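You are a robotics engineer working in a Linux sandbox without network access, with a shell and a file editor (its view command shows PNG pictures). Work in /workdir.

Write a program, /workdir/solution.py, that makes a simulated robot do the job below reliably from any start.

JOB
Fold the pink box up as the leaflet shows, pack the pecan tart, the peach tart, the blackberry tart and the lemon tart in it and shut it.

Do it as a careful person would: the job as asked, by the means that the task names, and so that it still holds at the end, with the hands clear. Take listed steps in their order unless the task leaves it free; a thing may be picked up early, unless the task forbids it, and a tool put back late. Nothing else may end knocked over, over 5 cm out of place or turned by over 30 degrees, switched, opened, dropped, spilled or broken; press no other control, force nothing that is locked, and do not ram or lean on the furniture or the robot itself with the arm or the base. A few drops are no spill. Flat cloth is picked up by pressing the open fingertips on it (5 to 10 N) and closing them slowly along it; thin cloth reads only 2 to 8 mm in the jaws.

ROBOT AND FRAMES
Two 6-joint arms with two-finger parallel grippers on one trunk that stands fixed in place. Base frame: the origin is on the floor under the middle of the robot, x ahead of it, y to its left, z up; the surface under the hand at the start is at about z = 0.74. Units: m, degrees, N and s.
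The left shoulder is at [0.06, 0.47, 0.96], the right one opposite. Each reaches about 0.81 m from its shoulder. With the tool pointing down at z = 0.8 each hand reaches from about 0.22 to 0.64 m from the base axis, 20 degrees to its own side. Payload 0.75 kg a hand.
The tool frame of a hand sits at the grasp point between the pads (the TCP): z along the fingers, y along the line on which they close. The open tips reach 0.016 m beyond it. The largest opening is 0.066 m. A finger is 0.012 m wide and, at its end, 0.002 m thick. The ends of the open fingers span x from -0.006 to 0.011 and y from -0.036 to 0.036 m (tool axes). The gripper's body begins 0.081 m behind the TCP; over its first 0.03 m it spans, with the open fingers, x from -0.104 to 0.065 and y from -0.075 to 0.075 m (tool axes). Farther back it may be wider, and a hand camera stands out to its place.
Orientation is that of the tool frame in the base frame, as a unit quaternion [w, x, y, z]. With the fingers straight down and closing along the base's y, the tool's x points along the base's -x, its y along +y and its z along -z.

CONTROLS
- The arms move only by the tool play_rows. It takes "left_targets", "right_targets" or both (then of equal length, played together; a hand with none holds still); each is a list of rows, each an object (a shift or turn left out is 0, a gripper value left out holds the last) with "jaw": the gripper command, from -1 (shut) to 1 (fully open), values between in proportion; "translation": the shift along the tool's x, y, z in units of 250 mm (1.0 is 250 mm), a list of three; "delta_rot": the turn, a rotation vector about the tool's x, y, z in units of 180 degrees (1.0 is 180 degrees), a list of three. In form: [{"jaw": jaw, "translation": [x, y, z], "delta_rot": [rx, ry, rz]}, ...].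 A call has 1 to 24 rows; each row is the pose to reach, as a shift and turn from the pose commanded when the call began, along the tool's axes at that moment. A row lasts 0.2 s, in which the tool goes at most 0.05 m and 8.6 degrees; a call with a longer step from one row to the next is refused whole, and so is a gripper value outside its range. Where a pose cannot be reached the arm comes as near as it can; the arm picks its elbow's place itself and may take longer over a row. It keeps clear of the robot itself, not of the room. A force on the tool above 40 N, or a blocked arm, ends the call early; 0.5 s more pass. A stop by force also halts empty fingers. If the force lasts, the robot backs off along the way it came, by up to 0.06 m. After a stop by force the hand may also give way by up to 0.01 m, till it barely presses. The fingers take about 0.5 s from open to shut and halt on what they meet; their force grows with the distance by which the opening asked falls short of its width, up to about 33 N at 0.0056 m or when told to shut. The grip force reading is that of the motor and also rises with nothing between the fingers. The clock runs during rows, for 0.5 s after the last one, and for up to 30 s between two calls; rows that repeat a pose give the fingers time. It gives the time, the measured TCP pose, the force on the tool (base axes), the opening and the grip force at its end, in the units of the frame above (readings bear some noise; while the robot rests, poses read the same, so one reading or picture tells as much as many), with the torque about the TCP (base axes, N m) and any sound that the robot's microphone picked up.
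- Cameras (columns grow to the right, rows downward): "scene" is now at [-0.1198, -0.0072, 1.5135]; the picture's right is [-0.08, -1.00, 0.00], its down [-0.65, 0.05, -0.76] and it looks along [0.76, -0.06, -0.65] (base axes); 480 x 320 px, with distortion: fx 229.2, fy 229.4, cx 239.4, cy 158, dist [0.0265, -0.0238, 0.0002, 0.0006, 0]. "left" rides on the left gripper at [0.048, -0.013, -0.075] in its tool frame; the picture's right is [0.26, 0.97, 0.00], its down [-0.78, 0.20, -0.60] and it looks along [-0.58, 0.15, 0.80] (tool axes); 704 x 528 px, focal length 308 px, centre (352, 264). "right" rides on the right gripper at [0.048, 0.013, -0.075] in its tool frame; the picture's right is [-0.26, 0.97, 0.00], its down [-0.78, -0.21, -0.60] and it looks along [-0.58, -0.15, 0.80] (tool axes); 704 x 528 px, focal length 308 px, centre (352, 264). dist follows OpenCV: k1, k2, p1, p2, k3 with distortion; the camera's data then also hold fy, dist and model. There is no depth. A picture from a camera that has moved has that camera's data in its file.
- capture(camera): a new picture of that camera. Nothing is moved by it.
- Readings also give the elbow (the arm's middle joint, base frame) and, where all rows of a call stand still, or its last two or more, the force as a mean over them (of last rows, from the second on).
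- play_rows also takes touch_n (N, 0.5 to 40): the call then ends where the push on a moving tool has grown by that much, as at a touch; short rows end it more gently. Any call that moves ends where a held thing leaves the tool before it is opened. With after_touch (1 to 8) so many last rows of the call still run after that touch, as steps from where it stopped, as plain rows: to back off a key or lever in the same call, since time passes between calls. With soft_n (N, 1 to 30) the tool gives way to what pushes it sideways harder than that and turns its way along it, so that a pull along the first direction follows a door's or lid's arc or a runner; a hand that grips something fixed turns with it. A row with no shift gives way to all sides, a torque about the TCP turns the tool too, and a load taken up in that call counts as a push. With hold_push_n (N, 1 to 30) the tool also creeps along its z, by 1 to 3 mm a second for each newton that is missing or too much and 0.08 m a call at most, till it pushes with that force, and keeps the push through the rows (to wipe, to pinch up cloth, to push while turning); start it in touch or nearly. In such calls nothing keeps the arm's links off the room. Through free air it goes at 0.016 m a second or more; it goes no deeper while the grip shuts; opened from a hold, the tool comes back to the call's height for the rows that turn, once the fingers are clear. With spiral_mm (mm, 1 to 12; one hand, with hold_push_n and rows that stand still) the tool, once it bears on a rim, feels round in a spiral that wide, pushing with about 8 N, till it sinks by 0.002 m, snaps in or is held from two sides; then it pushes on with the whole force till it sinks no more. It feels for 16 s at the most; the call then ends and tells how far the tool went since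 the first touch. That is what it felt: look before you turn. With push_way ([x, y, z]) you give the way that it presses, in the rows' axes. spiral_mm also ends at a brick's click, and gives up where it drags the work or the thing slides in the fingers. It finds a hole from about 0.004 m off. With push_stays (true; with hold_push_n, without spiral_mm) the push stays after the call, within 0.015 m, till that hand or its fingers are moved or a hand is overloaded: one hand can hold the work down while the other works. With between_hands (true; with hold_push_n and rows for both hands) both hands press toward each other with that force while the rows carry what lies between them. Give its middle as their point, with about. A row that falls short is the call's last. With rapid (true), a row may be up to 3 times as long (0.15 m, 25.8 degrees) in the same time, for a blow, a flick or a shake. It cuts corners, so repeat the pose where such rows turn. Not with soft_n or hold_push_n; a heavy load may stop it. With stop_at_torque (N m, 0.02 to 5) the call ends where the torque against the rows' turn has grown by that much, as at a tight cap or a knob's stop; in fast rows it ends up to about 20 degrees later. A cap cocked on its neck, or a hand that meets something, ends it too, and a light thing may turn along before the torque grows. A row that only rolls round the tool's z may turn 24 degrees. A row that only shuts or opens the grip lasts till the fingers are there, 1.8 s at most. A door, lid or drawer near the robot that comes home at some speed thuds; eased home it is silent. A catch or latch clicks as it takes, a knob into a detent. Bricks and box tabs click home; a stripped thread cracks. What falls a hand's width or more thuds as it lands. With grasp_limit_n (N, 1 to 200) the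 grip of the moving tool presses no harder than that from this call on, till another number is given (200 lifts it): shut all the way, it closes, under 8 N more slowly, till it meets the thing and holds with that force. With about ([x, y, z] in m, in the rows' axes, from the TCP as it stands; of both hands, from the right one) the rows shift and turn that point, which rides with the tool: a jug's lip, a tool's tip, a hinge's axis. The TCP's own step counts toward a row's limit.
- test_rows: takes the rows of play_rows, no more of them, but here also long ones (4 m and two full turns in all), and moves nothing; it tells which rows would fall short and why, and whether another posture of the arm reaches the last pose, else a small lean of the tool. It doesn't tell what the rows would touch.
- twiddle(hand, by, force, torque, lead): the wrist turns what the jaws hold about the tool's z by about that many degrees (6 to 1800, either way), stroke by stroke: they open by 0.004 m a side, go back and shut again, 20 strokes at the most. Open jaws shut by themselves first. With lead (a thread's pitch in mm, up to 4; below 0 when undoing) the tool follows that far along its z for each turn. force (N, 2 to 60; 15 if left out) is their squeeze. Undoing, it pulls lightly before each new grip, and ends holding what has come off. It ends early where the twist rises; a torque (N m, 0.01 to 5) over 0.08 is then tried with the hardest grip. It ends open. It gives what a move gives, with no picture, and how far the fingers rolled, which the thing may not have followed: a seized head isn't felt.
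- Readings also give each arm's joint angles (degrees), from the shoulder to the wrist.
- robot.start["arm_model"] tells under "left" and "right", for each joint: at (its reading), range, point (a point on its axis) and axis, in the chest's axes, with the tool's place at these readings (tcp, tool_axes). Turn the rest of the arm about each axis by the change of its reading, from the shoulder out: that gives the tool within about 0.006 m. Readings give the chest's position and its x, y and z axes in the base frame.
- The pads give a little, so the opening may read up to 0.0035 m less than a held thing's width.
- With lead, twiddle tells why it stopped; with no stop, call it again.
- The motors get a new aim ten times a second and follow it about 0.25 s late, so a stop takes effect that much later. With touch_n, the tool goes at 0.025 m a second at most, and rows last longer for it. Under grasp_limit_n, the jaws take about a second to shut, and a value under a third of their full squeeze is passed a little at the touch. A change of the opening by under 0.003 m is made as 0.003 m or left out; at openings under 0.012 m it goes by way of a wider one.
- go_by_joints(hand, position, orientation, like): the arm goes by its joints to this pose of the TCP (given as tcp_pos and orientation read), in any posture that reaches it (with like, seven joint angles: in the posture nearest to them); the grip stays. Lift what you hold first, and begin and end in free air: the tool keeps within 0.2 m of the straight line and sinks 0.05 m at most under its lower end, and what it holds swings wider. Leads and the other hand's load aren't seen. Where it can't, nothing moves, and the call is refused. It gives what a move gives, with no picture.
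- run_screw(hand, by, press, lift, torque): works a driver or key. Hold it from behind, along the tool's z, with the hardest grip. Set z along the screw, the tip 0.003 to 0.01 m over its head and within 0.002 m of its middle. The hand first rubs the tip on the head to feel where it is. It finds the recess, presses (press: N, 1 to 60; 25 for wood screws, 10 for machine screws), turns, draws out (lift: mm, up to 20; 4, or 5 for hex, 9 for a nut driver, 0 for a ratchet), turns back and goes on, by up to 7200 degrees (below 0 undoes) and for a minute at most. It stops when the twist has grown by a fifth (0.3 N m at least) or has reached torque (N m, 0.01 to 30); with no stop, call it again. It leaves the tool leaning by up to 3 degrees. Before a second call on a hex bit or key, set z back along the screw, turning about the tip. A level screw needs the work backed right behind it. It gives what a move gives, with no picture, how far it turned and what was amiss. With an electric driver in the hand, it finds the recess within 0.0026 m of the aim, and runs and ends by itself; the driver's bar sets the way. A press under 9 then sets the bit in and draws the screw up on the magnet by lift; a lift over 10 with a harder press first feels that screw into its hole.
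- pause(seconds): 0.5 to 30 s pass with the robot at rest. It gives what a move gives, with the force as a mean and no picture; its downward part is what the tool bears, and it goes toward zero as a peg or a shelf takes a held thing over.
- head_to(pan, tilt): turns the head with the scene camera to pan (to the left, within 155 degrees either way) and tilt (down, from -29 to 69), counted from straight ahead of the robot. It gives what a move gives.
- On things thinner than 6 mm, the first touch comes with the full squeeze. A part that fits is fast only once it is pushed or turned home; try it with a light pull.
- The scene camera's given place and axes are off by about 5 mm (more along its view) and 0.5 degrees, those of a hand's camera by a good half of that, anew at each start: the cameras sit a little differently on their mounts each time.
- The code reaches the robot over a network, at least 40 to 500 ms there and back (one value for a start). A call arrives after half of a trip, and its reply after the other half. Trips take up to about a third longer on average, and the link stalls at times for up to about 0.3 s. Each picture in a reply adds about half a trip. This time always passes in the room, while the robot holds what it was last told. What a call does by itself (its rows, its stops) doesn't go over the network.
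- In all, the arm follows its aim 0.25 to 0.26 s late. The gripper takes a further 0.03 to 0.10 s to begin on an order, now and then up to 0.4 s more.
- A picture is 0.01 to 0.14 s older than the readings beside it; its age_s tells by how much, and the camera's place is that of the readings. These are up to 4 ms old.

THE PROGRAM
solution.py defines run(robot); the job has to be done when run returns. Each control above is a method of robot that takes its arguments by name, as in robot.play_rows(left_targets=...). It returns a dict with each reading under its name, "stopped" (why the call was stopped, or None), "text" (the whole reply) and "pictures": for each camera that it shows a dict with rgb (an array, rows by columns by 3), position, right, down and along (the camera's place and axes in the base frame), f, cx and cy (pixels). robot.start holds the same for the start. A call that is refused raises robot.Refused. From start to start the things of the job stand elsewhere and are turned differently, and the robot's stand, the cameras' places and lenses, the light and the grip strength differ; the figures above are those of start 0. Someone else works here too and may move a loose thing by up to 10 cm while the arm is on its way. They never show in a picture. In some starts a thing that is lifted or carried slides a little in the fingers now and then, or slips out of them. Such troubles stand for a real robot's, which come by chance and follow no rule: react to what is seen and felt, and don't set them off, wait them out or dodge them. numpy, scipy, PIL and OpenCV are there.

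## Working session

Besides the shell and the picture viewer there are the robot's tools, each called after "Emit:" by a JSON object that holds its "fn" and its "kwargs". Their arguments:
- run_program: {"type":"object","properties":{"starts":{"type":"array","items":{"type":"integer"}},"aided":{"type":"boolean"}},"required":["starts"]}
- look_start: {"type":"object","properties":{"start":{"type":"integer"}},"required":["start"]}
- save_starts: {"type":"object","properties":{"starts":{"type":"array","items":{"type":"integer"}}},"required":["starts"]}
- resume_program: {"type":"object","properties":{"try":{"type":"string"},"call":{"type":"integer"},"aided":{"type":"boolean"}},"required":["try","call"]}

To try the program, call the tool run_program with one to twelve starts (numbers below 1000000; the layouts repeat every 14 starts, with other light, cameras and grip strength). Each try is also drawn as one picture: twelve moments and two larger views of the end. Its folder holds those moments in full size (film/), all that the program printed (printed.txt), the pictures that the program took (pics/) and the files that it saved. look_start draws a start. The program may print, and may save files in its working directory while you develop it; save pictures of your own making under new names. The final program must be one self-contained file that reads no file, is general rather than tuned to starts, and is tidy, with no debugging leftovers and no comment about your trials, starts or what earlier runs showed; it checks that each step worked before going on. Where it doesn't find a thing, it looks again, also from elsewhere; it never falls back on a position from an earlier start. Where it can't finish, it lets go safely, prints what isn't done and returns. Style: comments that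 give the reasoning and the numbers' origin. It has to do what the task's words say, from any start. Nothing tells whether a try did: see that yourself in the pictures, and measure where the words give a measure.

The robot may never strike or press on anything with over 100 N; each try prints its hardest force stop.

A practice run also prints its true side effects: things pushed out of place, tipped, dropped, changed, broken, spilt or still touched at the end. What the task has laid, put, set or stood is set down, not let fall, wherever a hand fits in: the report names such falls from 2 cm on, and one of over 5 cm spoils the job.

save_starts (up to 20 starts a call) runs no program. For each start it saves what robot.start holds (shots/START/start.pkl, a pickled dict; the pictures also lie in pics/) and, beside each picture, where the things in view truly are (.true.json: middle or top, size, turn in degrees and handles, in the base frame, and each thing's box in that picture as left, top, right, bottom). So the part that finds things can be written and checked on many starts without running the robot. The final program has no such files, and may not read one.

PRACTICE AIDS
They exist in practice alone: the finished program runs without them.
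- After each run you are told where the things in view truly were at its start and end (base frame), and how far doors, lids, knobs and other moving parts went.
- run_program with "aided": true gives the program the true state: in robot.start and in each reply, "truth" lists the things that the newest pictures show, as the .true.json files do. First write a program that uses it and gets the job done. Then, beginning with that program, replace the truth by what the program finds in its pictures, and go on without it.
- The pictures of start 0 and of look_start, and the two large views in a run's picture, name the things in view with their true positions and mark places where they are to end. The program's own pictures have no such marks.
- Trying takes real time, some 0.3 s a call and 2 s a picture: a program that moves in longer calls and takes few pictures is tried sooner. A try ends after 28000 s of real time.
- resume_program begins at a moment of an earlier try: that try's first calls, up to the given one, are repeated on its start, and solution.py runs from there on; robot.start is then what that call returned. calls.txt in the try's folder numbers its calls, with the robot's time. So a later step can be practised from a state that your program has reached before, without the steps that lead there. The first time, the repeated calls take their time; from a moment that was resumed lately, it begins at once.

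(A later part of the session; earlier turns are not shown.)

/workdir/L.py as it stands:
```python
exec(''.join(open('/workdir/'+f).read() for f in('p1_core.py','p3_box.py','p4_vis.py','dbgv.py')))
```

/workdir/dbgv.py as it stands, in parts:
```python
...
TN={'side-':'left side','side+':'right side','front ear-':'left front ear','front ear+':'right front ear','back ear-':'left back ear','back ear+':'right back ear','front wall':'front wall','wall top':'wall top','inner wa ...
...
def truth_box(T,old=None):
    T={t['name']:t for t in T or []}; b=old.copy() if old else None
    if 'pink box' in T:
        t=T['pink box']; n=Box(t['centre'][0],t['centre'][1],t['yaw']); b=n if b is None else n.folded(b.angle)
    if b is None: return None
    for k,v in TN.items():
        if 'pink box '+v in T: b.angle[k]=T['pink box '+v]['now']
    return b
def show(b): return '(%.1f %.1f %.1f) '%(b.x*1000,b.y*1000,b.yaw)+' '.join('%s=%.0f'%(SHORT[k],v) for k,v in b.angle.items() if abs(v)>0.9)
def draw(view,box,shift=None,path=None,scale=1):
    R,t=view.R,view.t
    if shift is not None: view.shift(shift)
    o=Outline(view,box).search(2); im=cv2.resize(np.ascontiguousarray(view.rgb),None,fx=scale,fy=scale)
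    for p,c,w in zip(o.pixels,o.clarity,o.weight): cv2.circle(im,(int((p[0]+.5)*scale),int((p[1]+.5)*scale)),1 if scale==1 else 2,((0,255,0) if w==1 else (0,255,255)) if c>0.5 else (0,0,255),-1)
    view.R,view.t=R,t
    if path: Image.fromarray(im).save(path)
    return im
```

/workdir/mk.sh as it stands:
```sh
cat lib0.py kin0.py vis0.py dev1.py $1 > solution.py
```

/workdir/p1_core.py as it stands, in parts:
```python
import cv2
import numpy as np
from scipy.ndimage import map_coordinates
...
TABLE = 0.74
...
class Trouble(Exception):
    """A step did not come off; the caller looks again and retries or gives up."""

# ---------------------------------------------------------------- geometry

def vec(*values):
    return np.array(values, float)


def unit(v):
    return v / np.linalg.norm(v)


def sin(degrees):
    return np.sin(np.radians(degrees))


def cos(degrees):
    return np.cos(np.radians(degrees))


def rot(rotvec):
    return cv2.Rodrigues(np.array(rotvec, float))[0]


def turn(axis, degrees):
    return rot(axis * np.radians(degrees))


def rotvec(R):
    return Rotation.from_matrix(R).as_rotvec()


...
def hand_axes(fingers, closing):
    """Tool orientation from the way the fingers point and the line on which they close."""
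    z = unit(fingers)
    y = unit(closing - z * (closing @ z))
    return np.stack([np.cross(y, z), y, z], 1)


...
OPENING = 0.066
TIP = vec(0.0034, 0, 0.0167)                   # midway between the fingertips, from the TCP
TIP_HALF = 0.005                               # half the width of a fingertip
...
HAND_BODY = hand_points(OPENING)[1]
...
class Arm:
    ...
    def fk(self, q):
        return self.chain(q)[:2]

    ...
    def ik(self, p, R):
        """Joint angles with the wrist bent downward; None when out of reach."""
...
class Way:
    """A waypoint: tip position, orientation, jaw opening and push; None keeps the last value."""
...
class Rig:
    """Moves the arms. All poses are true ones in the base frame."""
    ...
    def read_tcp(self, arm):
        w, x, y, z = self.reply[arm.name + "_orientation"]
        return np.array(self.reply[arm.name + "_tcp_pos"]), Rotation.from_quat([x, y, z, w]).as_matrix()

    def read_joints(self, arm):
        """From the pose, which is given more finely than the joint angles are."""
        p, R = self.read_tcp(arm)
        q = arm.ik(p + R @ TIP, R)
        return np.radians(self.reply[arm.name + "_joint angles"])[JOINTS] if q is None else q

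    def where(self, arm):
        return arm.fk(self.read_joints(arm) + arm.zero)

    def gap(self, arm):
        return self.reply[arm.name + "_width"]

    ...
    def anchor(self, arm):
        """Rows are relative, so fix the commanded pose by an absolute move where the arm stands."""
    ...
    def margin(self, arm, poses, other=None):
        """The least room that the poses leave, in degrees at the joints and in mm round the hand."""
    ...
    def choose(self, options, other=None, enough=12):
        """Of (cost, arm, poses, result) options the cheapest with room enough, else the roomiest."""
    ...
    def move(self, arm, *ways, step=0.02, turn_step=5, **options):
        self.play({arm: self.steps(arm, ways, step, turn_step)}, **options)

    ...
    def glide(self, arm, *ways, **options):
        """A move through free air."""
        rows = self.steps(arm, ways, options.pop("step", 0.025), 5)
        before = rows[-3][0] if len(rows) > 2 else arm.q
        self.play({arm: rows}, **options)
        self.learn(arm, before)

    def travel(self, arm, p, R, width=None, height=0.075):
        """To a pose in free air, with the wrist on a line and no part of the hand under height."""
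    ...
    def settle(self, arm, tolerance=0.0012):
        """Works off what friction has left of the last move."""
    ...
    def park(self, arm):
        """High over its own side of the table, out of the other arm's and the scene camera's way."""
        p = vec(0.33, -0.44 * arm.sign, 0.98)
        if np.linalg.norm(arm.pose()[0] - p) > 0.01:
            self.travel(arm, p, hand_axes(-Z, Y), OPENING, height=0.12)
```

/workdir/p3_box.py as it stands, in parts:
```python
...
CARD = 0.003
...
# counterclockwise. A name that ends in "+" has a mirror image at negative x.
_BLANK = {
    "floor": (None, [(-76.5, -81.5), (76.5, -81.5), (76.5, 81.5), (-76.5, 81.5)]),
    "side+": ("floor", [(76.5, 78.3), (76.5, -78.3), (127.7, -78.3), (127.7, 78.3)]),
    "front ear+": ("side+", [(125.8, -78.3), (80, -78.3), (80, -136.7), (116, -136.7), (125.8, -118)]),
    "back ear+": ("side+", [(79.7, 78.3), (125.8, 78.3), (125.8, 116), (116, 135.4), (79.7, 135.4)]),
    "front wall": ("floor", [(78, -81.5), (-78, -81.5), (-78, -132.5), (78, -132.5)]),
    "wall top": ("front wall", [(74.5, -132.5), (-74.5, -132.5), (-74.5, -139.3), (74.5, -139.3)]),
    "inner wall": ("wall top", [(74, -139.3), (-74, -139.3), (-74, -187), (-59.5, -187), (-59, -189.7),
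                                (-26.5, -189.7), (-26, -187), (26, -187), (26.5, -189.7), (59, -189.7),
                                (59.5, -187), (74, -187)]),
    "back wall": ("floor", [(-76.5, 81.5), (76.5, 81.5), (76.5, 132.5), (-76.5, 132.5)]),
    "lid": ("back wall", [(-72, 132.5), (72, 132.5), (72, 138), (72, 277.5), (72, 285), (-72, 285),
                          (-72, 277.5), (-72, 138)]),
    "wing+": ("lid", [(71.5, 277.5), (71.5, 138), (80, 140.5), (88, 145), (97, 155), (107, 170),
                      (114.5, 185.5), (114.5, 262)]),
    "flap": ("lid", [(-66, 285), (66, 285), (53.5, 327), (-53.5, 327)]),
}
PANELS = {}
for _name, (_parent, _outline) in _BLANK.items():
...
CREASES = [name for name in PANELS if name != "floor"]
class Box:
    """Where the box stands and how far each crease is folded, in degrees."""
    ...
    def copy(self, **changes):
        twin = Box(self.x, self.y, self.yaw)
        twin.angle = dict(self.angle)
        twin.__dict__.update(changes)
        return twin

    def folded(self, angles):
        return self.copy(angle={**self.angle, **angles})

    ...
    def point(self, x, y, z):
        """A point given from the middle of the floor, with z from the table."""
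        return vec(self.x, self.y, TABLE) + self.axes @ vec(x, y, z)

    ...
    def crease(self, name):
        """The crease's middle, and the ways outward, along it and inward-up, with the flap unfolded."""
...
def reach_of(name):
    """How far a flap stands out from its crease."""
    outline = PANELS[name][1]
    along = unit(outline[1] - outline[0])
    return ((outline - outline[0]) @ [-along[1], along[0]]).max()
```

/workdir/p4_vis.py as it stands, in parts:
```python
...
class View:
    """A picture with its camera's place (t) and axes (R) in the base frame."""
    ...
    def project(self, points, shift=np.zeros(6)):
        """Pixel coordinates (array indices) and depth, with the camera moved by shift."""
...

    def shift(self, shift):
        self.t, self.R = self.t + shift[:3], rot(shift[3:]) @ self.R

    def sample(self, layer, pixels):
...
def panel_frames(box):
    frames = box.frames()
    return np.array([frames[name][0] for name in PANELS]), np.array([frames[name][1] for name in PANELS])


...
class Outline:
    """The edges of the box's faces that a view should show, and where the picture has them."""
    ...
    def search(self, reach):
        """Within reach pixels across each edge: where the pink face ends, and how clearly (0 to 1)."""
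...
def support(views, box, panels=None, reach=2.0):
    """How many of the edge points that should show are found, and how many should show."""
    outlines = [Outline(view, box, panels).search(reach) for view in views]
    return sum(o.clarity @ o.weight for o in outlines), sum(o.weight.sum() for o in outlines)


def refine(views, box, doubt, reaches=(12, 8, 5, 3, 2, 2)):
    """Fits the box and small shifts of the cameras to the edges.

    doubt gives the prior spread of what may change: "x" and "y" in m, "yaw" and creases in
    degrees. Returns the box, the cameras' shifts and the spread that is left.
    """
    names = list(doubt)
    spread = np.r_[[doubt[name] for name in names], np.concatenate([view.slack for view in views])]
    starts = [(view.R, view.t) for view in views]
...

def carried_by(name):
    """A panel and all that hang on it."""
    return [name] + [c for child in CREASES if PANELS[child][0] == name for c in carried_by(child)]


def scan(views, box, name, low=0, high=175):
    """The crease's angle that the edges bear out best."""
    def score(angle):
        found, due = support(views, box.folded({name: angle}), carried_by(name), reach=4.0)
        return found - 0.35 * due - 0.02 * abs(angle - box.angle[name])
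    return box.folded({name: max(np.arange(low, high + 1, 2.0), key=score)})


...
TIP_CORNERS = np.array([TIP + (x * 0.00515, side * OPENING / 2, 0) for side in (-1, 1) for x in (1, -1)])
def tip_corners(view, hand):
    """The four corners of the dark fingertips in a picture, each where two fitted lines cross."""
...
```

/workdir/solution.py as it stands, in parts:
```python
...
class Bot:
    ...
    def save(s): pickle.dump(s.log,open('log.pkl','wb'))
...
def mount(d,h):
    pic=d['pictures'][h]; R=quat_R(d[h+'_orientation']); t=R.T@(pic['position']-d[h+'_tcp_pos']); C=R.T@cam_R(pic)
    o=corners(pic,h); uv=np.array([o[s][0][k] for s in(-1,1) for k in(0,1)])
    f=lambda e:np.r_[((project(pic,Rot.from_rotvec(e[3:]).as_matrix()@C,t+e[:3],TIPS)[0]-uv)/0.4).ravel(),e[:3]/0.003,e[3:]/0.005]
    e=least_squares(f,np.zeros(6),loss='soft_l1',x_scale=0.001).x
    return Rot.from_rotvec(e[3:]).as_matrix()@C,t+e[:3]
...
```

```bash
cd /workdir; python3 - <<'EOF'
s=open('p3_box.py').read()
a=s.index('_BLANK = {'); b=s.index('PANELS = {}')
s=s[:a]+'''_BLANK = {
    "floor": (None, [(-76.7, -81.5), (76.7, -81.5), (76.7, 81.5), (-76.7, 81.5)]),
    "side+": ("floor", [(76.5, 78.5), (76.5, -78.5), (127.7, -78.5), (127.7, 78.5)]),
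    "front ear+": ("side+", [(125.8, -78.5), (79.7, -78.5), (79.7, -138), (115.5, -138), (125.8, -118)]),
    "back ear+": ("side+", [(79.5, 78.5), (125.8, 78.5), (125.8, 116.5), (115.5, 136.8), (79.5, 136.8)]),
    "front wall": ("floor", [(78, -81.5), (-78, -81.5), (-78, -132.7), (78, -132.7)]),
    "wall top": ("front wall", [(74, -132.7), (-74, -132.7), (-74, -139.3), (74, -139.3)]),
    "inner wall": ("wall top", [(72.7, -139.3), (-72.7, -139.3), (-72.7, -188.2), (-59.5, -188.2),
                                (-59, -191.2), (-26.5, -191.2), (-26, -188.2), (26, -188.2),
                                (26.5, -191.2), (59, -191.2), (59.5, -188.2), (72.7, -188.2)]),
    "back wall": ("floor", [(-76.6, 81.5), (76.6, 81.5), (76.6, 133), (-76.6, 133)]),
    "lid": ("back wall", [(-72.3, 133), (72.3, 133), (72.3, 285.5), (-72.3, 285.5)]),
    "wing+": ("lid", [(71.5, 278.8), (71.5, 138), (80, 140.5), (88, 145), (97.2, 155), (107.3, 170),
                      (115, 185.5), (115, 263)]),
    "flap": ("lid", [(-68, 285.5), (68, 285.5), (55.3, 328.3), (-55.3, 328.3)]),
}
'''+s[b:]
open('p3_box.py','w').write(s)
s=open('p4_vis.py').read()
a=s.index('def refine('); b=s.index('def carried_by')
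s=s[:a]+'''def changed(box, changes):
    """The box with x, y, yaw and crease angles changed by the given amounts."""
    moved = box.copy(**{k: getattr(box, k) + v for k, v in changes.items() if k not in CREASES})
    return moved.folded({k: box.angle[k] + v for k, v in changes.items() if k in CREASES})


def linearise(outlines, box, doubt):
    """The misfits, and how they change per spread of each unknown: the box's, then the cameras'."""
    def misfits(frames, shifts):
        return np.concatenate([o.misfit(frames, s) for o, s in zip(outlines, shifts)])

    frames, still = panel_frames(box), np.zeros((len(outlines), 6))
    slack = np.concatenate([o.view.slack for o in outlines])
    misfit = misfits(frames, still)
    columns = [misfits(panel_frames(changed(box, {k: 1e-3 * v})), still) for k, v in doubt.items()]
    columns += [misfits(frames, d.reshape(-1, 6)) for d in 1e-3 * np.diag(slack)]
    return misfit, (np.array(columns) - misfit).T / 1e-3


def refine(views, box, doubt, reaches=(12, 8, 5, 3, 2, 2)):
    """Fits the box, and small shifts of the cameras, to the edges.

    doubt gives the prior spread of what may change: "x" and "y" in m, "yaw" and creases in
    degrees. Returns the box, the shifted views and the spread that is left.
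    """
    count = len(doubt)
    spread = np.r_[list(doubt.values()), np.concatenate([view.slack for view in views])]

    def state(x):
        shifts = (x * spread)[count:].reshape(-1, 6)
        return changed(box, dict(zip(doubt, x * spread))), [v.shifted(s) for v, s in zip(views, shifts)]

    x = np.zeros(len(spread))
    for reach in reaches:
        current, shifted = state(x)
        outlines = [Outline(view, current).search(reach) for view in shifted]
        trust = np.concatenate([o.clarity * o.weight for o in outlines])
        misfit, J = linearise(outlines, current, doubt)
        scale, change = max(0.8, 0.3 * reach), np.zeros_like(x)
        for wide in (2, 2, 1, 1, 1, 1):
            # Neighbouring points err together, so each counts as a third of a measurement.
            w = trust / (1 + ((misfit + J @ change) / (wide * scale)) ** 2) ** 2 / scale ** 2 / 3
            A = J.T @ (J * w[:, None]) + np.eye(len(x))
            change = -np.linalg.solve(A, J.T @ (w * misfit) + x)
        x = x + change
    return (*state(x), dict(zip(doubt, np.sqrt(np.diag(np.linalg.inv(A))) * spread)))


def promise(view, box, doubt):
    """How much a picture from this view would tell about the unknowns (log of the gain)."""
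    outline = Outline(view, box)
    outline.target = outline.pixels
    _, J = linearise([outline], box, doubt)
    A = J.T @ (J * outline.weight[:, None]) / 3 + np.eye(J.shape[1])
    return -0.5 * np.log(np.diag(np.linalg.inv(A))[:len(doubt)]).sum()


'''+s[b:]
s=s.replace('''    def shift(self, shift):
        self.t, self.R = self.t + shift[:3], rot(shift[3:]) @ self.R
''','''    def placed(self, t, R):
        twin = copy.copy(self)
        twin.t, twin.R = t, R
        return twin

    def shifted(self, shift):
        return self.placed(self.t + shift[:3], rot(shift[3:]) @ self.R)
''')
open('p4_vis.py','w').write(s)
s=open('p1_core.py').read().replace('import cv2\n','import copy\n\nimport cv2\n',1); open('p1_core.py','w').write(s)
s=open('dbgv.py').read().replace('''    R,t=view.R,view.t
    if shift is not None: view.shift(shift)
''','').replace("    view.R,view.t=R,t\n","").replace('shift=None,',''); open('dbgv.py','w').write(s)
EOF
cat > p5_eyes.py <<'EOF'


POSE_DOUBT = {"x": 0.01, "y": 0.01, "yaw": 3.0}


class Eyes:
    """Takes pictures, calibrates the arms by them and keeps track of the box."""

    def __init__(self, rig):
        self.rig = rig
        self.box = None
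        self.blank, self.mount, self.corners, self.slack = {}, {}, {}, {}
        for arm in rig.arms:
            view = View(rig.reply["pictures"][arm.name], arm.name)
            p, R = rig.read_tcp(arm)
            self.blank[arm] = view
            self.mount[arm] = R.T @ (view.t - p) - TIP, R.T @ view.R
            # Until it is calibrated a hand may be a centimetre and five degrees off its reading.
            self.slack[arm] = vec(0.008, 0.008, 0.008, 0.05, 0.05, 0.05)

    def camera(self, arm, p, R):
        """The place and axes of a hand's camera when the fingertips have this pose."""
        place, axes = self.mount[arm]
        return p + R @ place, R @ axes

    def snap(self, arm):
        picture = self.rig.robot.capture(camera=arm.name)["pictures"][arm.name]
        view = View(picture, arm.name).placed(*self.camera(arm, *self.rig.where(arm)))
        view.slack, view.joints = self.slack[arm], self.rig.read_joints(arm)
        return view

    def viewpoints(self, arm, target, distance, height):
        """Reachable hand poses that put the target in the part of the picture clear of the fingers."""
        place, axes = self.mount[arm]
        ray = unit(axes @ vec(0, -0.33, 1))
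        other = [a for a in self.rig.arms if a is not arm][0]
        busy = other.outline(other.q)
        poses = []
        for lean, headings in ((0, [0]), (20, range(0, 360, 45)), (38, range(0, 360, 45))):
            for heading in headings:
                sight = turn(Z, heading) @ vec(sin(lean), 0, -cos(lean))
                for roll in range(0, 360, 45):
                    R = turn(sight, roll) @ hand_axes(sight, Y) @ hand_axes(ray, Y).T
                    p = target - distance * sight - R @ place
                    low = (p + np.vstack([HAND_BODY, 0.035 * Y, -0.035 * Y]) @ R.T)[:, 2].min()
                    if low > TABLE + height and self.rig.margin(arm, [(p, R)], busy) > 8:
                        poses.append((p, R))
        return poses

    def aim(self, arm, target, doubt, distance=0.2, height=0.08, avoid=()):
        """Goes to the viewpoint that tells the most, at little travel and unlike those to avoid."""
        def worth(pose):
            q = arm.ik(*pose)
            view = self.blank[arm].placed(*self.camera(arm, *pose))
            view.slack = vec(0.001, 0.001, 0.001, 0.004, 0.004, 0.004)
            novelty = min([np.linalg.norm(q - old) for old in avoid] + [1.5])
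            return promise(view, self.box, doubt) - 0.5 * np.linalg.norm(q - arm.q) + 3 * novelty

        poses = self.viewpoints(arm, target, distance, height) or self.viewpoints(arm, target, 0.3, height)
        if not poses:
            raise Trouble("no place to look from")
        self.rig.travel(arm, *max(poses, key=worth), OPENING, height)

    def calibrate(self, arm, spots, box_known):
        """Finds the joints' zero errors and the camera's mount from several pictures of the box."""
        views = []
        for spot in spots:
            self.aim(arm, self.box.point(*spot), POSE_DOUBT, avoid=[v.joints + arm.zero for v in views])
            view = self.snap(arm)
            _, (view,), _ = refine([view], self.box, {}, (30, 30, 20, 12, 8, 5, 3, 2))
            found, due = support([view], self.box)
            if found > max(60, 0.6 * due):
                views.append(view)
        if len(views) < 3:
            raise Trouble("the box is not where it was seen")
        corners = np.median([tip_corners(view, arm.name) for view in views], axis=0)
        outlines = [Outline(view, self.box).search(2) for view in views]
        place, axes = self.mount[arm]
        box = self.box
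        # Zero errors are about half a degree at the arm and three at the wrist.
        spread = np.r_[np.radians([0.7, 0.7, 0.7, 3, 3, 3]), [0.003] * 3, [0.005] * 3,
                       vec(0.02, 0.02, 5) * (0.02 if box_known else 1)]

        def misfit(x):
            v = x * spread
            self.mount[arm] = place + v[6:9], rot(v[9:12]) @ axes
            self.box = changed(box, dict(zip(("x", "y", "yaw"), v[12:])))
            frames, errors = panel_frames(self.box), [x]
            for o in outlines:
                t, R = self.camera(arm, *arm.fk(o.view.joints + v[:6]))
                errors.append(o.misfit(frames, np.r_[t - o.view.t, rotvec(R @ o.view.R.T)]) * o.clarity / 4)
            tips = views[0].placed(*self.mount[arm]).project(TIP_CORNERS - TIP)[0]
            return np.concatenate(errors + [((tips - corners) / 0.4).ravel()])

        x = least_squares(misfit, np.zeros(len(spread)), loss="soft_l1").x
        misfit(x)
        arm.q = arm.q + x[:6] * spread[:6] - arm.zero
        arm.zero = x[:6] * spread[:6]
        self.slack[arm] = vec(0.001, 0.001, 0.001, 0.004, 0.004, 0.004)
        if box_known:
            self.box = box

    def look(self, arm, spot, creases=(), **aiming):
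        """Measures the box's place and the named creases; self.box holds what is expected."""
        doubt = {**POSE_DOUBT, **dict.fromkeys(creases, 10.0)}
        self.aim(arm, self.box.point(*spot), doubt, **aiming)
        views = [self.snap(arm)]
        box, shifted, _ = refine(views, self.box, doubt, (25, 16, 10, 6, 4))
        for name in creases:
            box = scan(shifted, box, name)
        box, shifted, left = refine(views, box, doubt, (6, 4, 3, 2, 2))
        self.box = box
        return shifted, left
EOF
cat > p6_steps.py <<'EOF'


# ---------------------------------------------------------------- folding

def set_angle(most):
    """Where a crease comes to rest after being bent to most degrees."""
    return max(0.6 * (most - 10), 0)


class Job:
    def __init__(self, robot):
        self.rig = Rig(robot)
        self.eyes = Eyes(self.rig)
        self.left, self.right = self.rig.arms

    @property
    def box(self):
        return self.eyes.box

    def expect(self, angles):
        self.eyes.box = self.box.folded(angles)

    def other(self, arm):
        return self.right if arm is self.left else self.left

    def plan(self, arms, path, leans=range(-30, 31, 5)):
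        """Picks arm, camera side and lean about the closing line for the poses path(twist)."""
        options = []
        for rank, arm in enumerate(arms):
            for flip in (0, 180):
                for lean in leans:
                    twist = turn(Z, flip) @ turn(Y, lean)
                    poses = path(twist)
                    q = arm.ik(*poses[0])
                    if q is not None:
                        cost = 0.2 * abs(lean) + 3 * rank + 0.3 * abs(q[5] - arm.q[5])
                        options.append((cost, arm, poses, (arm, twist)))
        return self.rig.choose(options)

    def pinch(self, arms, name, offset, most=120):
        """Raises a flap that lies flat, or nearly so.

        The inner fingertip presses the card down beside the crease, and the outer pad squeezes the
        flap's edge and takes it up by friction as the hand rocks over the inner tip.
        """
        rig = self.rig
        middle, out, along, _ = self.box.crease(name)
        origin = middle + offset * along + CARD / 2 * Z
        length, start = reach_of(name), self.box.angle[name]
        inset = min(OPENING - 0.004 - length * cos(start), 0.022)
        rise = length * sin(start)

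        def pose(twist, tilt, span, lift=0.0):
            R = hand_axes(sin(tilt) * out - cos(tilt) * Z, out) @ twist
            corner = TIP_HALF * abs(R[2, 0])
            return origin - inset * out + span / 2 * (cos(tilt) * out + sin(tilt) * Z) + (lift + corner) * Z, R

        # The edge stays at one spot of the pad, which ties the jaws' span and the tilt to the fold.
        track = []
        for fold in np.arange(start, most, 3.0):
            edge = vec(inset + length * cos(fold), length * sin(fold))
            span = np.sqrt(max(edge @ edge - rise ** 2, 1e-6))
            tilt = np.degrees(np.arctan2(edge[1], edge[0]) - np.arctan2(rise, span))
            if tilt > 42:
                break
            track.append((tilt, span, fold))
        arm, twist = self.plan(arms, lambda t: [pose(t, -3, OPENING, 0.07), pose(t, -3, OPENING)]
                               + [pose(t, *step[:2]) for step in track[3::4] + track[-1:]])
        rig.park(self.other(arm))
        rig.travel(arm, *pose(twist, -3, OPENING, 0.08), OPENING)
        # At -3 degrees the outer tip is on the table when the inner one is on the 3 mm card.
        rig.glide(arm, Way(*pose(twist, -3, OPENING, 0.006)), grasp_limit_n=8)
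        rig.settle(arm)
        rig.move(arm, Way(*pose(twist, -3, OPENING)), step=0.003)
        rig.move(arm, Way(push=-17 * Z))
        rig.move(arm, Way(*pose(twist, -3, track[0][1]), 0), Way(), Way(), Way(), Way())
        self.note("pinch", arm)
        for part in np.array_split(np.array(track[1:]), 3):
            # The press helps to shut the tilted jaws, so the motor has to add less.
            rig.move(arm, *[Way(*pose(twist, tilt, span)) for tilt, span, _ in part],
                     grasp_limit_n=float(max(4, 8.5 - 6 * sin(part[-1][0]))))
            self.note("t%d f%d w%d" % (part[-1][0], part[-1][2], part[-1][1] * 1000), arm)
        rig.move(arm, Way(push=0 * Z))
        p, R = arm.pose()
        rig.move(arm, Way(p + (OPENING - track[-1][1]) / 2 * (cos(track[-1][0]) * out + sin(track[-1][0]) * Z)
                          + 0.004 * Z, width=OPENING), Way(), Way(), grasp_limit_n=200)
        rig.move(arm, Way(arm.pose()[0] - 0.07 * R[:, 2]))
        self.expect({name: max(start, set_angle(track[-1][2]))})
        return arm

    def sweep(self, arms, name, offset, most):
        """Pushes a raised flap over with the shut fingertips, and lets it come back."""
        rig = self.rig
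        middle, out, along, _ = self.box.crease(name)
        origin = middle + offset * along
        radius, start = reach_of(name) - 0.01, self.box.angle[name]

        def pose(twist, fold, away=0.0, lift=0.0):
            R = hand_axes(-Z, out) @ twist
            back = sin(fold) * out - cos(fold) * Z
            corner = TIP_HALF * abs(R[2, 0])
            return origin + radius * (cos(fold) * out + sin(fold) * Z) + 0.003 * back + away * out + (lift + corner) * Z, R

        folds = np.linspace(start, most, int((most - start) / 8) + 2)
        arm, twist = self.plan(arms, lambda t: [pose(t, start, 0.02, 0.05), pose(t, start, 0.02), pose(t, most)])
        rig.park(self.other(arm))
        rig.travel(arm, *pose(twist, start, 0.02, 0.05), 0)
        rig.glide(arm, Way(*pose(twist, start, 0.02)))
        rig.move(arm, *[Way(*pose(twist, fold)) for fold in folds])
        rig.settle(arm)
        self.note("sweep %d" % most, arm)
        rest = set_angle(most)
        rig.move(arm, *[Way(*pose(twist, fold)) for fold in np.arange(most, rest - 10, -10)],
                 Way(*pose(twist, rest - 10, 0.015)), Way(*pose(twist, rest - 10, 0.015, 0.05)))
        self.expect({name: rest})
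        return arm

    def note(self, *words):
        pass
EOF
cat > dev2.py <<'EOF'

_F=open("log.txt","a")
def log(*a): _F.write(" ".join(str(x) for x in a)+"\n"); _F.flush()
class Spy:
    def __init__(s,robot): s._r=robot; s.start=robot.start; s.Refused=robot.Refused; s.n=0; s.tb=truth_box(robot.start.get('truth')); s.T={}; s.live=None; s.take(robot.start)
    def take(s,r):
        s.live=r.get('truth'); s.tb=truth_box(s.live,s.tb)
        for t in s.live or []: s.T[t['name']]=t
        if 'text' in r:
            for l in r['text'].split('\n'):
                if l and not l.startswith(('left','right','time','chest','head')) and any(w in l for w in('sound','click','thud','hear')): log('   TEXT',s.n,l[:150])
    def __getattr__(s,k):
        f=getattr(s._r,k)
        def g(**kw):
            s.n+=1; r=f(**kw); s.take(r); return r
        return g
class DEyes(Eyes):
    count=0
    def snap(s,arm):
        v=Eyes.snap(s,arm); s.count+=1; spy=s.rig.robot
        pickle.dump(dict(rgb=v.rgb,hand=arm.name,t=v.t,R=v.R,focal=v.focal,centre=v.centre,slack=v.slack,exp=s.box.__dict__,truth=spy.tb and spy.tb.__dict__,T=spy.live),open('v%03d.pkl'%s.count,'wb')); return v
    def look(s,arm,spot,creases=(),**k):
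        r=Eyes.look(s,arm,spot,creases,**k); spy=s.rig.robot
        if r: 
            draw(r[0][-1],s.box,'v%03d_%s.png'%(s.count,arm.name))
            log('LOOK%d'%s.count,show(s.box),'sup %d/%d'%support(r[0],s.box),'\n  true',show(spy.tb) if spy.tb else '')
        return r
class DJob(Job):
    def __init__(s,robot):
        s.rig=Rig(Spy(robot)); s.eyes=DEyes(s.rig); s.left,s.right=s.rig.arms
    def note(s,tag,arm=None):
        spy=s.rig.robot; o=''
        if arm:
            p,R=s.rig.where(arm); o='%s e%s F%s w%.1f'%(arm.name[0].upper(),np.round(s.box.axes.T@(p-arm.pose()[0])*1000,1),np.round(s.rig.reply[arm.name+'_ft_force']).astype(int),s.rig.gap(arm)*1000)
        live=[t['name'] for t in spy.live or []]; tb=spy.tb
        if tb is not None:
            tb=tb.folded({k:0 for k,v in TN.items() if 'pink box '+v not in live}); pb=spy.T.get('pink box',{})
            o+=' '+show(tb)+(' TILT%s z%s'%(pb.get('tilt'),pb['centre'][2]) if pb.get('tilt') else '')
        log('#%d'%spy.n,tag,o)
    def scene(s,tag):
        r=s.rig.robot.capture(camera='scene'); Image.fromarray(r['pictures']['scene']['rgb']).save('c%03d_%s.png'%(s.rig.robot.n,tag))
    def shot(s,arm,tag):
        r=s.rig.robot.capture(camera=arm.name); Image.fromarray(r['pictures'][arm.name]['rgb']).save('c%03d_%s_%s.png'%(s.rig.robot.n,tag,arm.name))
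    def ck(s,tag):
        st=dict(n=s.rig.robot.n,count=s.eyes.count,arms=[a.__dict__ for a in s.rig.arms],box=s.box.__dict__,mount=[s.eyes.mount[a] for a in s.rig.arms],slack=[s.eyes.slack[a] for a in s.rig.arms],tb=s.rig.robot.tb and s.rig.robot.tb.__dict__,T=s.rig.robot.T,start=s.start0,extra=getattr(s,'extra',{}))
        pickle.dump(st,open('ck_%s.pkl'%tag,'wb')); log('CK',tag,'call',s.rig.robot.n,'t',s.rig.reply['time'])
def mkbox(d):
    b=Box(0,0,0); b.__dict__.update(d); return b
def begin(robot,ck=None):
    if robot.start['time']<1:
        j=DJob(robot); j.start0={k:v for k,v in robot.start.items()}; return j,False
    st=pickle.load(open('/workdir/runs/'+ck,'rb'))
    class R0: start=st['start']; Refused=robot.Refused
    j=DJob(R0); j.start0=st['start']; spy=j.rig.robot; spy._r=robot; spy.n=st['n']; spy.T=st['T']; spy.tb=st['tb'] and mkbox(st['tb']); j.eyes.count=st['count']; j.extra=st['extra']
    if 'left_tcp_pos' in robot.start: j.rig.reply=robot.start
    for a,d,m,sl in zip(j.rig.arms,st['arms'],st['mount'],st['slack']): a.__dict__.update(d); j.eyes.mount[a]=m; j.eyes.slack[a]=sl
    j.eyes.box=mkbox(st['box']); return j,True
def run(robot):
    import traceback
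    try: main(robot)
    except Exception: log(traceback.format_exc()[-900:])
EOF
echo 'cat p1_core.py p3_box.py p4_vis.py p5_eyes.py p6_steps.py dbgv.py dev2.py $1 > solution.py; python3 -m py_compile solution.py' > mk.sh
cat > e1.py <<'EOF'
def main(robot):
    j,_=begin(robot); rig,eyes=j.rig,j.eyes; L,R=rig.arms
    eyes.box=rig.robot.tb.copy()
    for a in rig.arms: rig.anchor(a)
    rig.park(R)
    eyes.calibrate(L,[(0,0,0),(0,0.15,0),(0,-0.08,0),(0,0.2,0),(0,0.05,0)],False); log('zero',np.degrees(L.zero).round(2),show(j.box))
    rig.park(L)
    eyes.calibrate(R,[(0,-0.08,0),(0,0,0),(0,-0.1,0),(0,-0.05,0)],True); log('zero',np.degrees(R.zero).round(2))
    j.ck('cal')
    for name,off in(('side-',0.04),('side+',-0.04)):
        for k in range(4):
            if j.box.angle[name]>45: break
            arm=j.pinch([L],name,off); eyes.look(arm,(0.05*(1 if '+' in name else -1),0.03,0.02),[name])
        j.ck(name+'p')
        for most in((140,155) if '-' in name else (150,170)):
            arm=j.sweep([L],name,off,most); eyes.look(arm,(0.05*(1 if '+' in name else -1),0.03,0.02),[name])
            if j.box.angle[name]>84: break
        j.ck(name)
EOF
sh mk.sh e1.py
```

```text
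(no output)
```

Emit:
{"fn": "run_program", "kwargs": {"starts": [8], "aided": true}}

```text
start 8: the program ran to its end; ended at 75 s after 36 calls; force stops 0; side effects: none; picture: runs/022_start8/film.png
truly, at the start (base frame, m): pink box middle [0.445, 0.049, 0.741], turned 1.0 degrees; pecan tart middle [0.453, -0.267, 0.755], turned -179.0 degrees; pink box inside top [0.445, 0.051, 0.743], turned 1.0 degrees; peach tart middle [0.371, -0.269, 0.755], turned -142.0 degrees; blackberry tart middle [0.455, -0.357, 0.755], turned -105.0 degrees; lemon tart middle [0.373, -0.359, 0.755], turned -68.0 degrees; small baking sheet middle [0.413, -0.313, 0.744], turned -179.0 degrees; pink box left side middle [0.343, 0.048, 0.741], turned to -0.0 degrees (shut 90.0, open 0.0); pink box left front ear middle [0.344, -0.059, 0.741], turned to -0.0 degrees (shut 90.0, open 0.0); pink box left back ear middle [0.342, 0.155, 0.741], turned to 0.0 degrees (shut 90.0, open 0.0); pink box front wall middle [0.446, -0.058, 0.741], turned to -0.0 degrees (shut 90.0, open 0.0); pink box wall top middle [0.446, -0.087, 0.741], turned to -0.0 degrees (shut 90.0, open 0.0); pink box inner wall middle [0.446, -0.115, 0.741], turned to 0.0 degrees (shut 90.0, open 0.0); pink box back wall middle [0.444, 0.157, 0.741], turned to -0.0 degrees (shut 90.0, open 0.0); pink box left lid wing middle [0.351, 0.261, 0.741], turned to 0.0 degrees (shut 90.0, open 0.0); pink box right side middle [0.547, 0.05, 0.741], turned to -0.0 degrees (shut 90.0, open 0.0)
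truly, at the end (base frame, m): pink box middle [0.446, 0.049, 0.741], turned 1.0 degrees; pecan tart middle [0.453, -0.267, 0.755], turned -179.0 degrees; pink box inside top [0.446, 0.051, 0.743], turned 1.0 degrees; peach tart middle [0.371, -0.269, 0.755], turned -142.0 degrees; blackberry tart middle [0.455, -0.357, 0.755], turned -105.0 degrees; lemon tart middle [0.373, -0.359, 0.755], turned -68.0 degrees; pink box left side middle [0.345, 0.048, 0.749], turned to 16.0 degrees (shut 90.0, open 0.0); pink box left back ear middle [0.344, 0.155, 0.749], turned to 0.1 degrees (shut 90.0, open 0.0); pink box back wall middle [0.445, 0.157, 0.741], turned to 0.0 degrees (shut 90.0, open 0.0); pink box left front ear middle [0.347, -0.059, 0.749], turned to -0.0 degrees (shut 90.0, open 0.0); pink box front wall middle [0.448, -0.058, 0.742], turned to 0.3 degrees (shut 90.0, open 0.0); pink box left lid wing middle [0.352, 0.261, 0.742], turned to 0.0 degrees (shut 90.0, open 0.0); pink box lid middle [0.443, 0.259, 0.741], turned to -0.0 degrees (shut 90.0, open 0.0); pink box right side middle [0.548, 0.051, 0.741], turned to -0.0 degrees (shut 90.0, open 0.0); pink box right back ear middle [0.547, 0.158, 0.742], turned to 0.1 degrees (shut 90.0, open 0.0); pink box wall top middle [0.448, -0.087, 0.742], turned to -0.0 degrees (shut 90.0, open 0.0)
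truly, parts that move: pink box left side turns from 90 (shut) to 0 (open) degrees: -0 at the start, -0 to 41.4 on the way, 16 at the end; pink box left front ear turns from 90 (shut) to 0 (open) degrees: -0 at the start, -0 to -0 on the way, -0 at the end; pink box left back ear turns from 90 (shut) to 0 (open) degrees: 0 at the start, 0 to 0.1 on the way, 0.1 at the end; pink box front wall turns from 90 (shut) to 0 (open) degrees: -0 at the start, -0 to 0.3 on the way, 0.3 at the end; pink box wall top turns from 90 (shut) to 0 (open) degrees: -0 at the start, -0 to -0 on the way, -0 at the end; pink box inner wall turns from 90 (shut) to 0 (open) degrees: 0 at the start, 0 to 0 on the way, 0 at the end; pink box back wall turns from 90 (shut) to 0 (open) degrees: -0 at the start, -0 to 0.2 on the way, 0 at the end; pink box left lid wing turns from 90 (shut) to 0 (open) degrees: 0 at the start, 0 to 0 on the way, 0 at the end
```

```bash
cd /workdir; cut -c1-200 runs/022_start8/log.txt | head -50
```

```text
zero [ 0.15  0.16 -0.13 -3.77  0.2   4.96] (452.4 59.6 1.6) 
zero [ 0.83  0.27 -0.44  0.04 -0.68 -1.55]
CK cal call 25 t 51.3
#32 pinch L e[-4.1 -0.3 -0.2] F[-4  2 20] w58.5 (442.0 49.0 0.0) 
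#33 t14 f18 w61 L e[-3.8  0.1 -1.4] F[-10   5  22] w57.3 (442.0 49.0 0.0) S-=19
#34 t27 f33 w60 L e[-5.3 -0.4 -2.2] F[-10   5  25] w54.2 (442.0 49.0 0.0) S-=31
#35 t40 f48 w58 L e[-9.4 -0.7 -3.1] F[-15   8  27] w49.1 (442.0 48.0 0.0) S-=41
Traceback (most recent call last):
  File "solution.py", line 1027, in run
    try: main(robot)
         ~~~~^^^^^^^
  File "solution.py", line 1041, in main
    arm=j.pinch([L],name,off); eyes.look(arm,(0.05*(1 if '+' in name else -1),0.03,0.02),[name])
  File "solution.py", line 912, in pinch
    rig.move(arm, Way(push=0 * Z))
    ~~~~~~~~^^^^^^^^^^^^^^^^^^^^^^
  File "solution.py", line 302, in move
    self.play({arm: self.steps(arm, ways, step, turn_step)}, **options)
    ~~~~~~~~~^^^^^^^^^^^^^^^^^^^^^^^^^^^^^^^^^^^^^^^^^^^^^^^^^^^^^^^^^^
  File "solution.py", line 299, in play
    raise Trouble("the arm was stopped: %s" % self.reply["stopped"])
<run_path>.Trouble: the arm was stopped: stopped in row 3 (left hand): the held thing left the tool; the commanded pose is now the measured one
```

```bash
cd /workdir; python3 - <<'EOF'
s=open('p1_core.py').read()
s=s.replace('''

# ---------------------------------------------------------------- geometry''','''

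class Stopped(Trouble):
    """The robot ended a move early: too much force, or the held thing left the fingers."""


# ---------------------------------------------------------------- geometry''',1)
s=s.replace('raise Trouble("the arm was stopped','raise Stopped("the arm was stopped')
s=s.replace('import copy\n','import copy\nfrom contextlib import suppress\n')
open('p1_core.py','w').write(s)
s=open('p5_eyes.py').read()
a=s.index('    def calibrate('); b=s.index('    def look(')
s=s[:a]+'''    def survey(self, arm, spots):
        """Pictures of the box from unlike postures, each with its camera fitted to the box."""
        views = []
        for spot in spots:
            self.aim(arm, self.box.point(*spot), POSE_DOUBT, avoid=[v.joints + arm.zero for v in views])
            view = self.snap(arm)
            view.slack = ROUGH_SLACK
            _, (view,), _ = refine([view], self.box, {}, (30, 30, 20, 12, 8, 5, 3, 2))
            found, due = support([view], self.box)
            if found > max(60, 0.6 * due):
                views.append(view)
        if len(views) < len(spots) - 1:
            raise Trouble("the box is not where it was seen")
        return views

    def calibrate(self, views):
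        """Solves for the joints' zero errors and the cameras' mounts, from these and earlier surveys."""
        self.surveys.append((self.box, [Outline(view, self.box).search(2) for view in views]))
        arms = self.rig.arms
        own = {arm: [o.view for _, outlines in self.surveys for o in outlines if o.view.arm is arm]
               for arm in arms}
        corners = {arm: np.median([tip_corners(view, arm.name) for view in own[arm]], axis=0)
                   for arm in arms if own[arm]}
        # Zero errors are under a degree at the arm and some degrees at the wrist; then the mount.
        per_arm = np.r_[np.radians([0.7, 0.7, 0.7, 3, 3, 3]), [0.003] * 3, [0.005] * 3]
        spread = np.r_[per_arm, per_arm, [0.03, 0.03, 8] * len(self.surveys)]
        zeros = {}

        def misfit(x):
            errors, v = [x], x * spread
            for arm, part in zip(arms, v[:24].reshape(2, 12)):
                place, axes = self.nominal[arm]
                zeros[arm], self.mount[arm] = part[:6], (place + part[6:9], rot(part[9:]) @ axes)
                if own[arm]:
                    tips = own[arm][0].placed(*self.mount[arm]).project(TIP_CORNERS - TIP)[0]
                    errors.append(((tips - corners[arm]) / 0.4).ravel())
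            for (box, outlines), move in zip(self.surveys, v[24:].reshape(-1, 3)):
                self.box = changed(box, dict(zip(POSE_DOUBT, move)))
                frames = panel_frames(self.box)
                for o in outlines:
                    t, R = self.camera(o.view.arm, *o.view.arm.fk(o.view.joints + zeros[o.view.arm]))
                    errors.append(o.misfit(frames, np.r_[t - o.view.t, rotvec(R @ o.view.R.T)]) * o.clarity / 4)
            return np.concatenate(errors)

        misfit(least_squares(misfit, np.zeros(len(spread)), loss="soft_l1").x)
        for arm in corners:
            arm.q, arm.zero = arm.q + zeros[arm] - arm.zero, zeros[arm]
            self.slack[arm] = FINE_SLACK

'''+s[b:]
s=s.replace('''self.blank, self.mount, self.corners, self.slack = {}, {}, {}, {}''','''self.blank, self.nominal, self.slack, self.surveys = {}, {}, {}, []''')
s=s.replace('''            self.mount[arm] = R.T @ (view.t - p) - TIP, R.T @ view.R
            # Until it is calibrated a hand may be a centimetre and five degrees off its reading.
            self.slack[arm] = vec(0.008, 0.008, 0.008, 0.05, 0.05, 0.05)
''','''            self.nominal[arm] = R.T @ (view.t - p) - TIP, R.T @ view.R
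            self.slack[arm] = ROUGH_SLACK
        self.mount = dict(self.nominal)
''')
s=s.replace('view.slack, view.joints = self.slack[arm], self.rig.read_joints(arm)','view.arm, view.slack, view.joints = arm, self.slack[arm], self.rig.read_joints(arm)')
s=s.replace('view.slack = vec(0.001, 0.001, 0.001, 0.004, 0.004, 0.004)','view.slack = FINE_SLACK')
s=s.replace('''"yaw": 3.0}
''','''"yaw": 3.0}
# How far a hand's camera may be from where it is reckoned (m, rad), before and after calibration.
ROUGH_SLACK = np.repeat([0.008, 0.05], 3)
FINE_SLACK = np.repeat([0.001, 0.004], 3)
''',1)
open('p5_eyes.py','w').write(s)
s=open('p6_steps.py').read()
a=s.index('        rig.move(arm, Way(push=-17 * Z))'); b=s.index('        self.expect({name: max(start')
s=s[:a]+'''        with suppress(Stopped):
            rig.move(arm, Way(push=-17 * Z))
            rig.move(arm, Way(*pose(twist, -3, track[0][1]), 0), Way(), Way(), Way(), Way())
            # Closing drags the box a little; rock about the tip where it now is.
            origin = origin + out * (out @ (rig.where(arm)[0] - arm.pose()[0]) + 0.0015)
            self.note("pinch", arm)
            for part in np.array_split(np.array(track[1:]), 3):
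                # The press helps to shut the tilted jaws, so the motor has to add less.
                rig.move(arm, *[Way(*pose(twist, tilt, span)) for tilt, span, _ in part],
                         grasp_limit_n=float(max(4, 8.5 - 6 * sin(part[-1][0]))))
                self.note("t%d f%d w%d" % (part[-1][0], part[-1][2], part[-1][1] * 1000), arm)
            rig.move(arm, Way(push=0 * Z))
        p, R = rig.where(arm)
        closing = R[:, 1] * np.sign(R[:, 1] @ out)
        rig.move(arm, Way(p + (OPENING - rig.gap(arm)) / 2 * closing + 0.004 * Z, R, OPENING), Way(), Way(),
                 grasp_limit_n=200)
        rig.move(arm, Way(arm.pose()[0] - 0.07 * R[:, 2]))
'''+s[b:]
open('p6_steps.py','w').write(s)
s=open('e1.py').read()
a=s.index('    eyes.calibrate(L'); b=s.index("    j.ck('cal')")
s=s[:a]+'''    V=eyes.survey(L,[(0,0,0),(0,0.15,0),(0,-0.08,0),(0,0.2,0)]); rig.park(L)
    V+=eyes.survey(R,[(0,-0.08,0),(0,0,0),(0,-0.1,0),(0,-0.05,0)]); eyes.calibrate(V); log('zero',np.degrees(L.zero).round(2),np.degrees(R.zero).round(2),show(j.box))
'''+s[b:]
open('e1.py','w').write(s)
EOF
sh mk.sh e1.py
```

```text
(no output)
```

Emit:
{"fn": "run_program", "kwargs": {"starts": [8], "aided": true}}

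```text
start 8: the program ran to its end; ended at 166 s after 84 calls; force stops 0; side effects: none; picture: runs/023_start8/film.png
truly, at the start (base frame, m): pink box middle [0.445, 0.049, 0.741], turned 1.0 degrees; pecan tart middle [0.453, -0.267, 0.755], turned -179.0 degrees; pink box inside top [0.445, 0.051, 0.743], turned 1.0 degrees; peach tart middle [0.371, -0.269, 0.755], turned -142.0 degrees; blackberry tart middle [0.455, -0.357, 0.755], turned -105.0 degrees; lemon tart middle [0.373, -0.359, 0.755], turned -68.0 degrees; small baking sheet middle [0.413, -0.313, 0.744], turned -179.0 degrees; pink box left side middle [0.343, 0.048, 0.741], turned to -0.0 degrees (shut 90.0, open 0.0); pink box left front ear middle [0.344, -0.059, 0.741], turned to -0.0 degrees (shut 90.0, open 0.0); pink box left back ear middle [0.342, 0.155, 0.741], turned to 0.0 degrees (shut 90.0, open 0.0); pink box front wall middle [0.446, -0.058, 0.741], turned to -0.0 degrees (shut 90.0, open 0.0); pink box wall top middle [0.446, -0.087, 0.741], turned to -0.0 degrees (shut 90.0, open 0.0); pink box inner wall middle [0.446, -0.115, 0.741], turned to 0.0 degrees (shut 90.0, open 0.0); pink box back wall middle [0.444, 0.157, 0.741], turned to -0.0 degrees (shut 90.0, open 0.0); pink box left lid wing middle [0.351, 0.261, 0.741], turned to 0.0 degrees (shut 90.0, open 0.0); pink box right side middle [0.547, 0.05, 0.741], turned to -0.0 degrees (shut 90.0, open 0.0)
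truly, at the end (base frame, m): pink box middle [0.53, 0.045, 0.742], turned 2.0 degrees; pecan tart middle [0.453, -0.267, 0.755], turned -179.0 degrees; pink box inside top [0.53, 0.046, 0.743], turned 2.0 degrees; peach tart middle [0.371, -0.269, 0.755], turned -142.0 degrees; blackberry tart middle [0.455, -0.357, 0.755], turned -105.0 degrees; lemon tart middle [0.373, -0.359, 0.755], turned -68.0 degrees; pink box left side middle [0.436, 0.041, 0.761], turned to 48.3 degrees (shut 90.0, open 0.0); pink box left back ear middle [0.432, 0.148, 0.761], turned to 0.1 degrees (shut 90.0, open 0.0); pink box left front ear middle [0.44, -0.066, 0.761], turned to -0.0 degrees (shut 90.0, open 0.0); pink box back wall middle [0.526, 0.152, 0.741], turned to -0.0 degrees (shut 90.0, open 0.0); pink box left lid wing middle [0.43, 0.254, 0.742], turned to 0.0 degrees (shut 90.0, open 0.0); pink box front wall middle [0.534, -0.062, 0.742], turned to 0.0 degrees (shut 90.0, open 0.0); pink box wall top middle [0.535, -0.091, 0.742], turned to -0.0 degrees (shut 90.0, open 0.0); pink box lid middle [0.522, 0.254, 0.741], turned to 0.0 degrees (shut 90.0, open 0.0); pink box inner wall middle [0.536, -0.12, 0.742], turned to -0.0 degrees (shut 90.0, open 0.0); pink box right side middle [0.632, 0.049, 0.742], turned to 0.6 degrees (shut 90.0, open 0.0)
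truly, parts that move: pink box left side turns from 90 (shut) to 0 (open) degrees: -0 at the start, -0 to 107 on the way, 48.3 at the end; pink box left front ear turns from 90 (shut) to 0 (open) degrees: -0 at the start, -0 to -0 on the way, -0 at the end; pink box left back ear turns from 90 (shut) to 0 (open) degrees: 0 at the start, 0 to 0.1 on the way, 0.1 at the end; pink box front wall turns from 90 (shut) to 0 (open) degrees: -0 at the start, -0 to 0.3 on the way, 0 at the end; pink box wall top turns from 90 (shut) to 0 (open) degrees: -0 at the start, -0 to -0 on the way, -0 at the end; pink box inner wall turns from 90 (shut) to 0 (open) degrees: 0 at the start, 0 to 0 on the way, -0 at the end; pink box back wall turns from 90 (shut) to 0 (open) degrees: -0 at the start, -0 to 0.9 on the way, -0 at the end; pink box left lid wing turns from 90 (shut) to 0 (open) degrees: 0 at the start, 0 to 0 on the way, 0 at the end
```

```bash
cd /workdir; cut -c1-200 runs/023_start8/log.txt | head -70
```

```text
zero [ 1.17  0.1  -0.02 -3.77  0.08  5.03] [ 0.31  0.23 -0.29 -0.06 -0.68 -1.09] (445.0 52.6 0.7) 
CK cal call 22 t 42.0
#30 pinch L e[-5.9  0.8  0.1] F[-6  5 22] w58.5 (441.0 49.0 0.0) 
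#31 t14 f18 w61 L e[ 1.3  0.6 -1.7] F[-5  3 21] w56.2 (441.0 49.0 0.0) S-=18
#32 t27 f33 w60 L e[ 1.   0.9 -2.5] F[-7  2 22] w55.0 (441.0 49.0 0.0) S-=31
#33 t40 f48 w58 L e[-1.   0.4 -2.9] F[-10   4  26] w52.3 (441.0 49.0 0.0) S-=43
LOOK9 (443.6 51.1 0.7) S-=18 sup 205/215 
  true (444.0 48.0 1.0) S-=17
#45 pinch L e[-3.  -3.3  0.3] F[-1 -1 16] w54.6 (442.0 48.0 1.0) S-=17
#46 t14 f35 w60 L e[-0.2 -1.6 -1.9] F[-4  0 14] w51.1 (442.0 48.0 0.0) S-=36
#47 t28 f53 w57 L e[-2.2 -1.6 -3. ] F[-8  2 19] w48.0 (442.0 48.0 0.0) S-=50
#48 t40 f68 w55 L e[-5.  -1.4 -3.2] F[-7  2 23] w45.2 (442.0 48.0 0.0) S-=62
LOOK10 (450.8 51.7 1.3) S-=31 sup 223/243 
  true (452.0 48.0 1.0) S-=31
#60 pinch L e[-5.4  1.  -0.2] F[-9  9 25] w60.5 (448.0 47.0 1.0) S-=31
#61 t14 f52 w58 L e[ 2.8  1.3 -1.6] F[-3  0 20] w51.5 (448.0 47.0 1.0) S-=51
#62 t27 f70 w53 L e[ 1.5  1.9 -2.5] F[-5  2 20] w44.5 (448.0 47.0 1.0) S-=69
#63 t39 f88 w47 L e[ 4.3  2.1 -6.4] F[-4 -2 20] w27.3 (448.0 47.0 1.0) S-=101
LOOK11 (460.3 46.7 3.4) S-=53 sup 233/301 
  true (460.0 44.0 3.0) S-=54
CK side-p call 68 t 128.9
#73 sweep 140 L e[-5.1 -0.5 -2.5] F[ 2 -1  2] w0.0 (530.0 45.0 2.0) S-=48
LOOK12 (483.7 45.0 2.4) S-=58 sup 27/174 
  true (530.0 45.0 2.0) S-=48
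#81 sweep 155 L e[ 6.5 10.3 -2.3] F[1 0 3] w0.0 (530.0 45.0 2.0) S-=48
LOOK13 (528.9 48.4 2.3) S-=48 sup 192/225 
  true (530.0 45.0 2.0) S-=48
CK side- call 84 t 165.5
back (most recent call last):
  File "solution.py", line 1049, in run
    try: main(robot)
         ~~~~^^^^^^^
  File "solution.py", line 1062, in main
    arm=j.pinch([L],name,off); eyes.look(arm,(0.05*(1 if '+' in name else -1),0.03,0.02),[name])
  File "solution.py", line 914, in pinch
    arm, twist = self.plan(arms, lambda t: [pose(t, -3, OPENING, 0.07), pose(t, -3, OPENING)]
                 ~~~~~~~~~^^^^^^^^^^^^^^^^^^^^^^^^^^^^^^^^^^^^^^^^^^^^^^^^^^^^^^^^^^^^^^^^^^^
                           + [pose(t, *step[:2]) for step in track[3::4] + track[-1:]])
                           ^^^^^^^^^^^^^^^^^^^^^^^^^^^^^^^^^^^^^^^^^^^^^^^^^^^^^^^^^^^^
  File "solution.py", line 885, in plan
    return self.rig.choose(options)
           ~~~~~~~~~~~~~~~^^^^^^^^^
  File "solution.py", line 259, in choose
    raise Trouble("no way to reach the work")
<run_path>.Trouble: no way to reach the work
```

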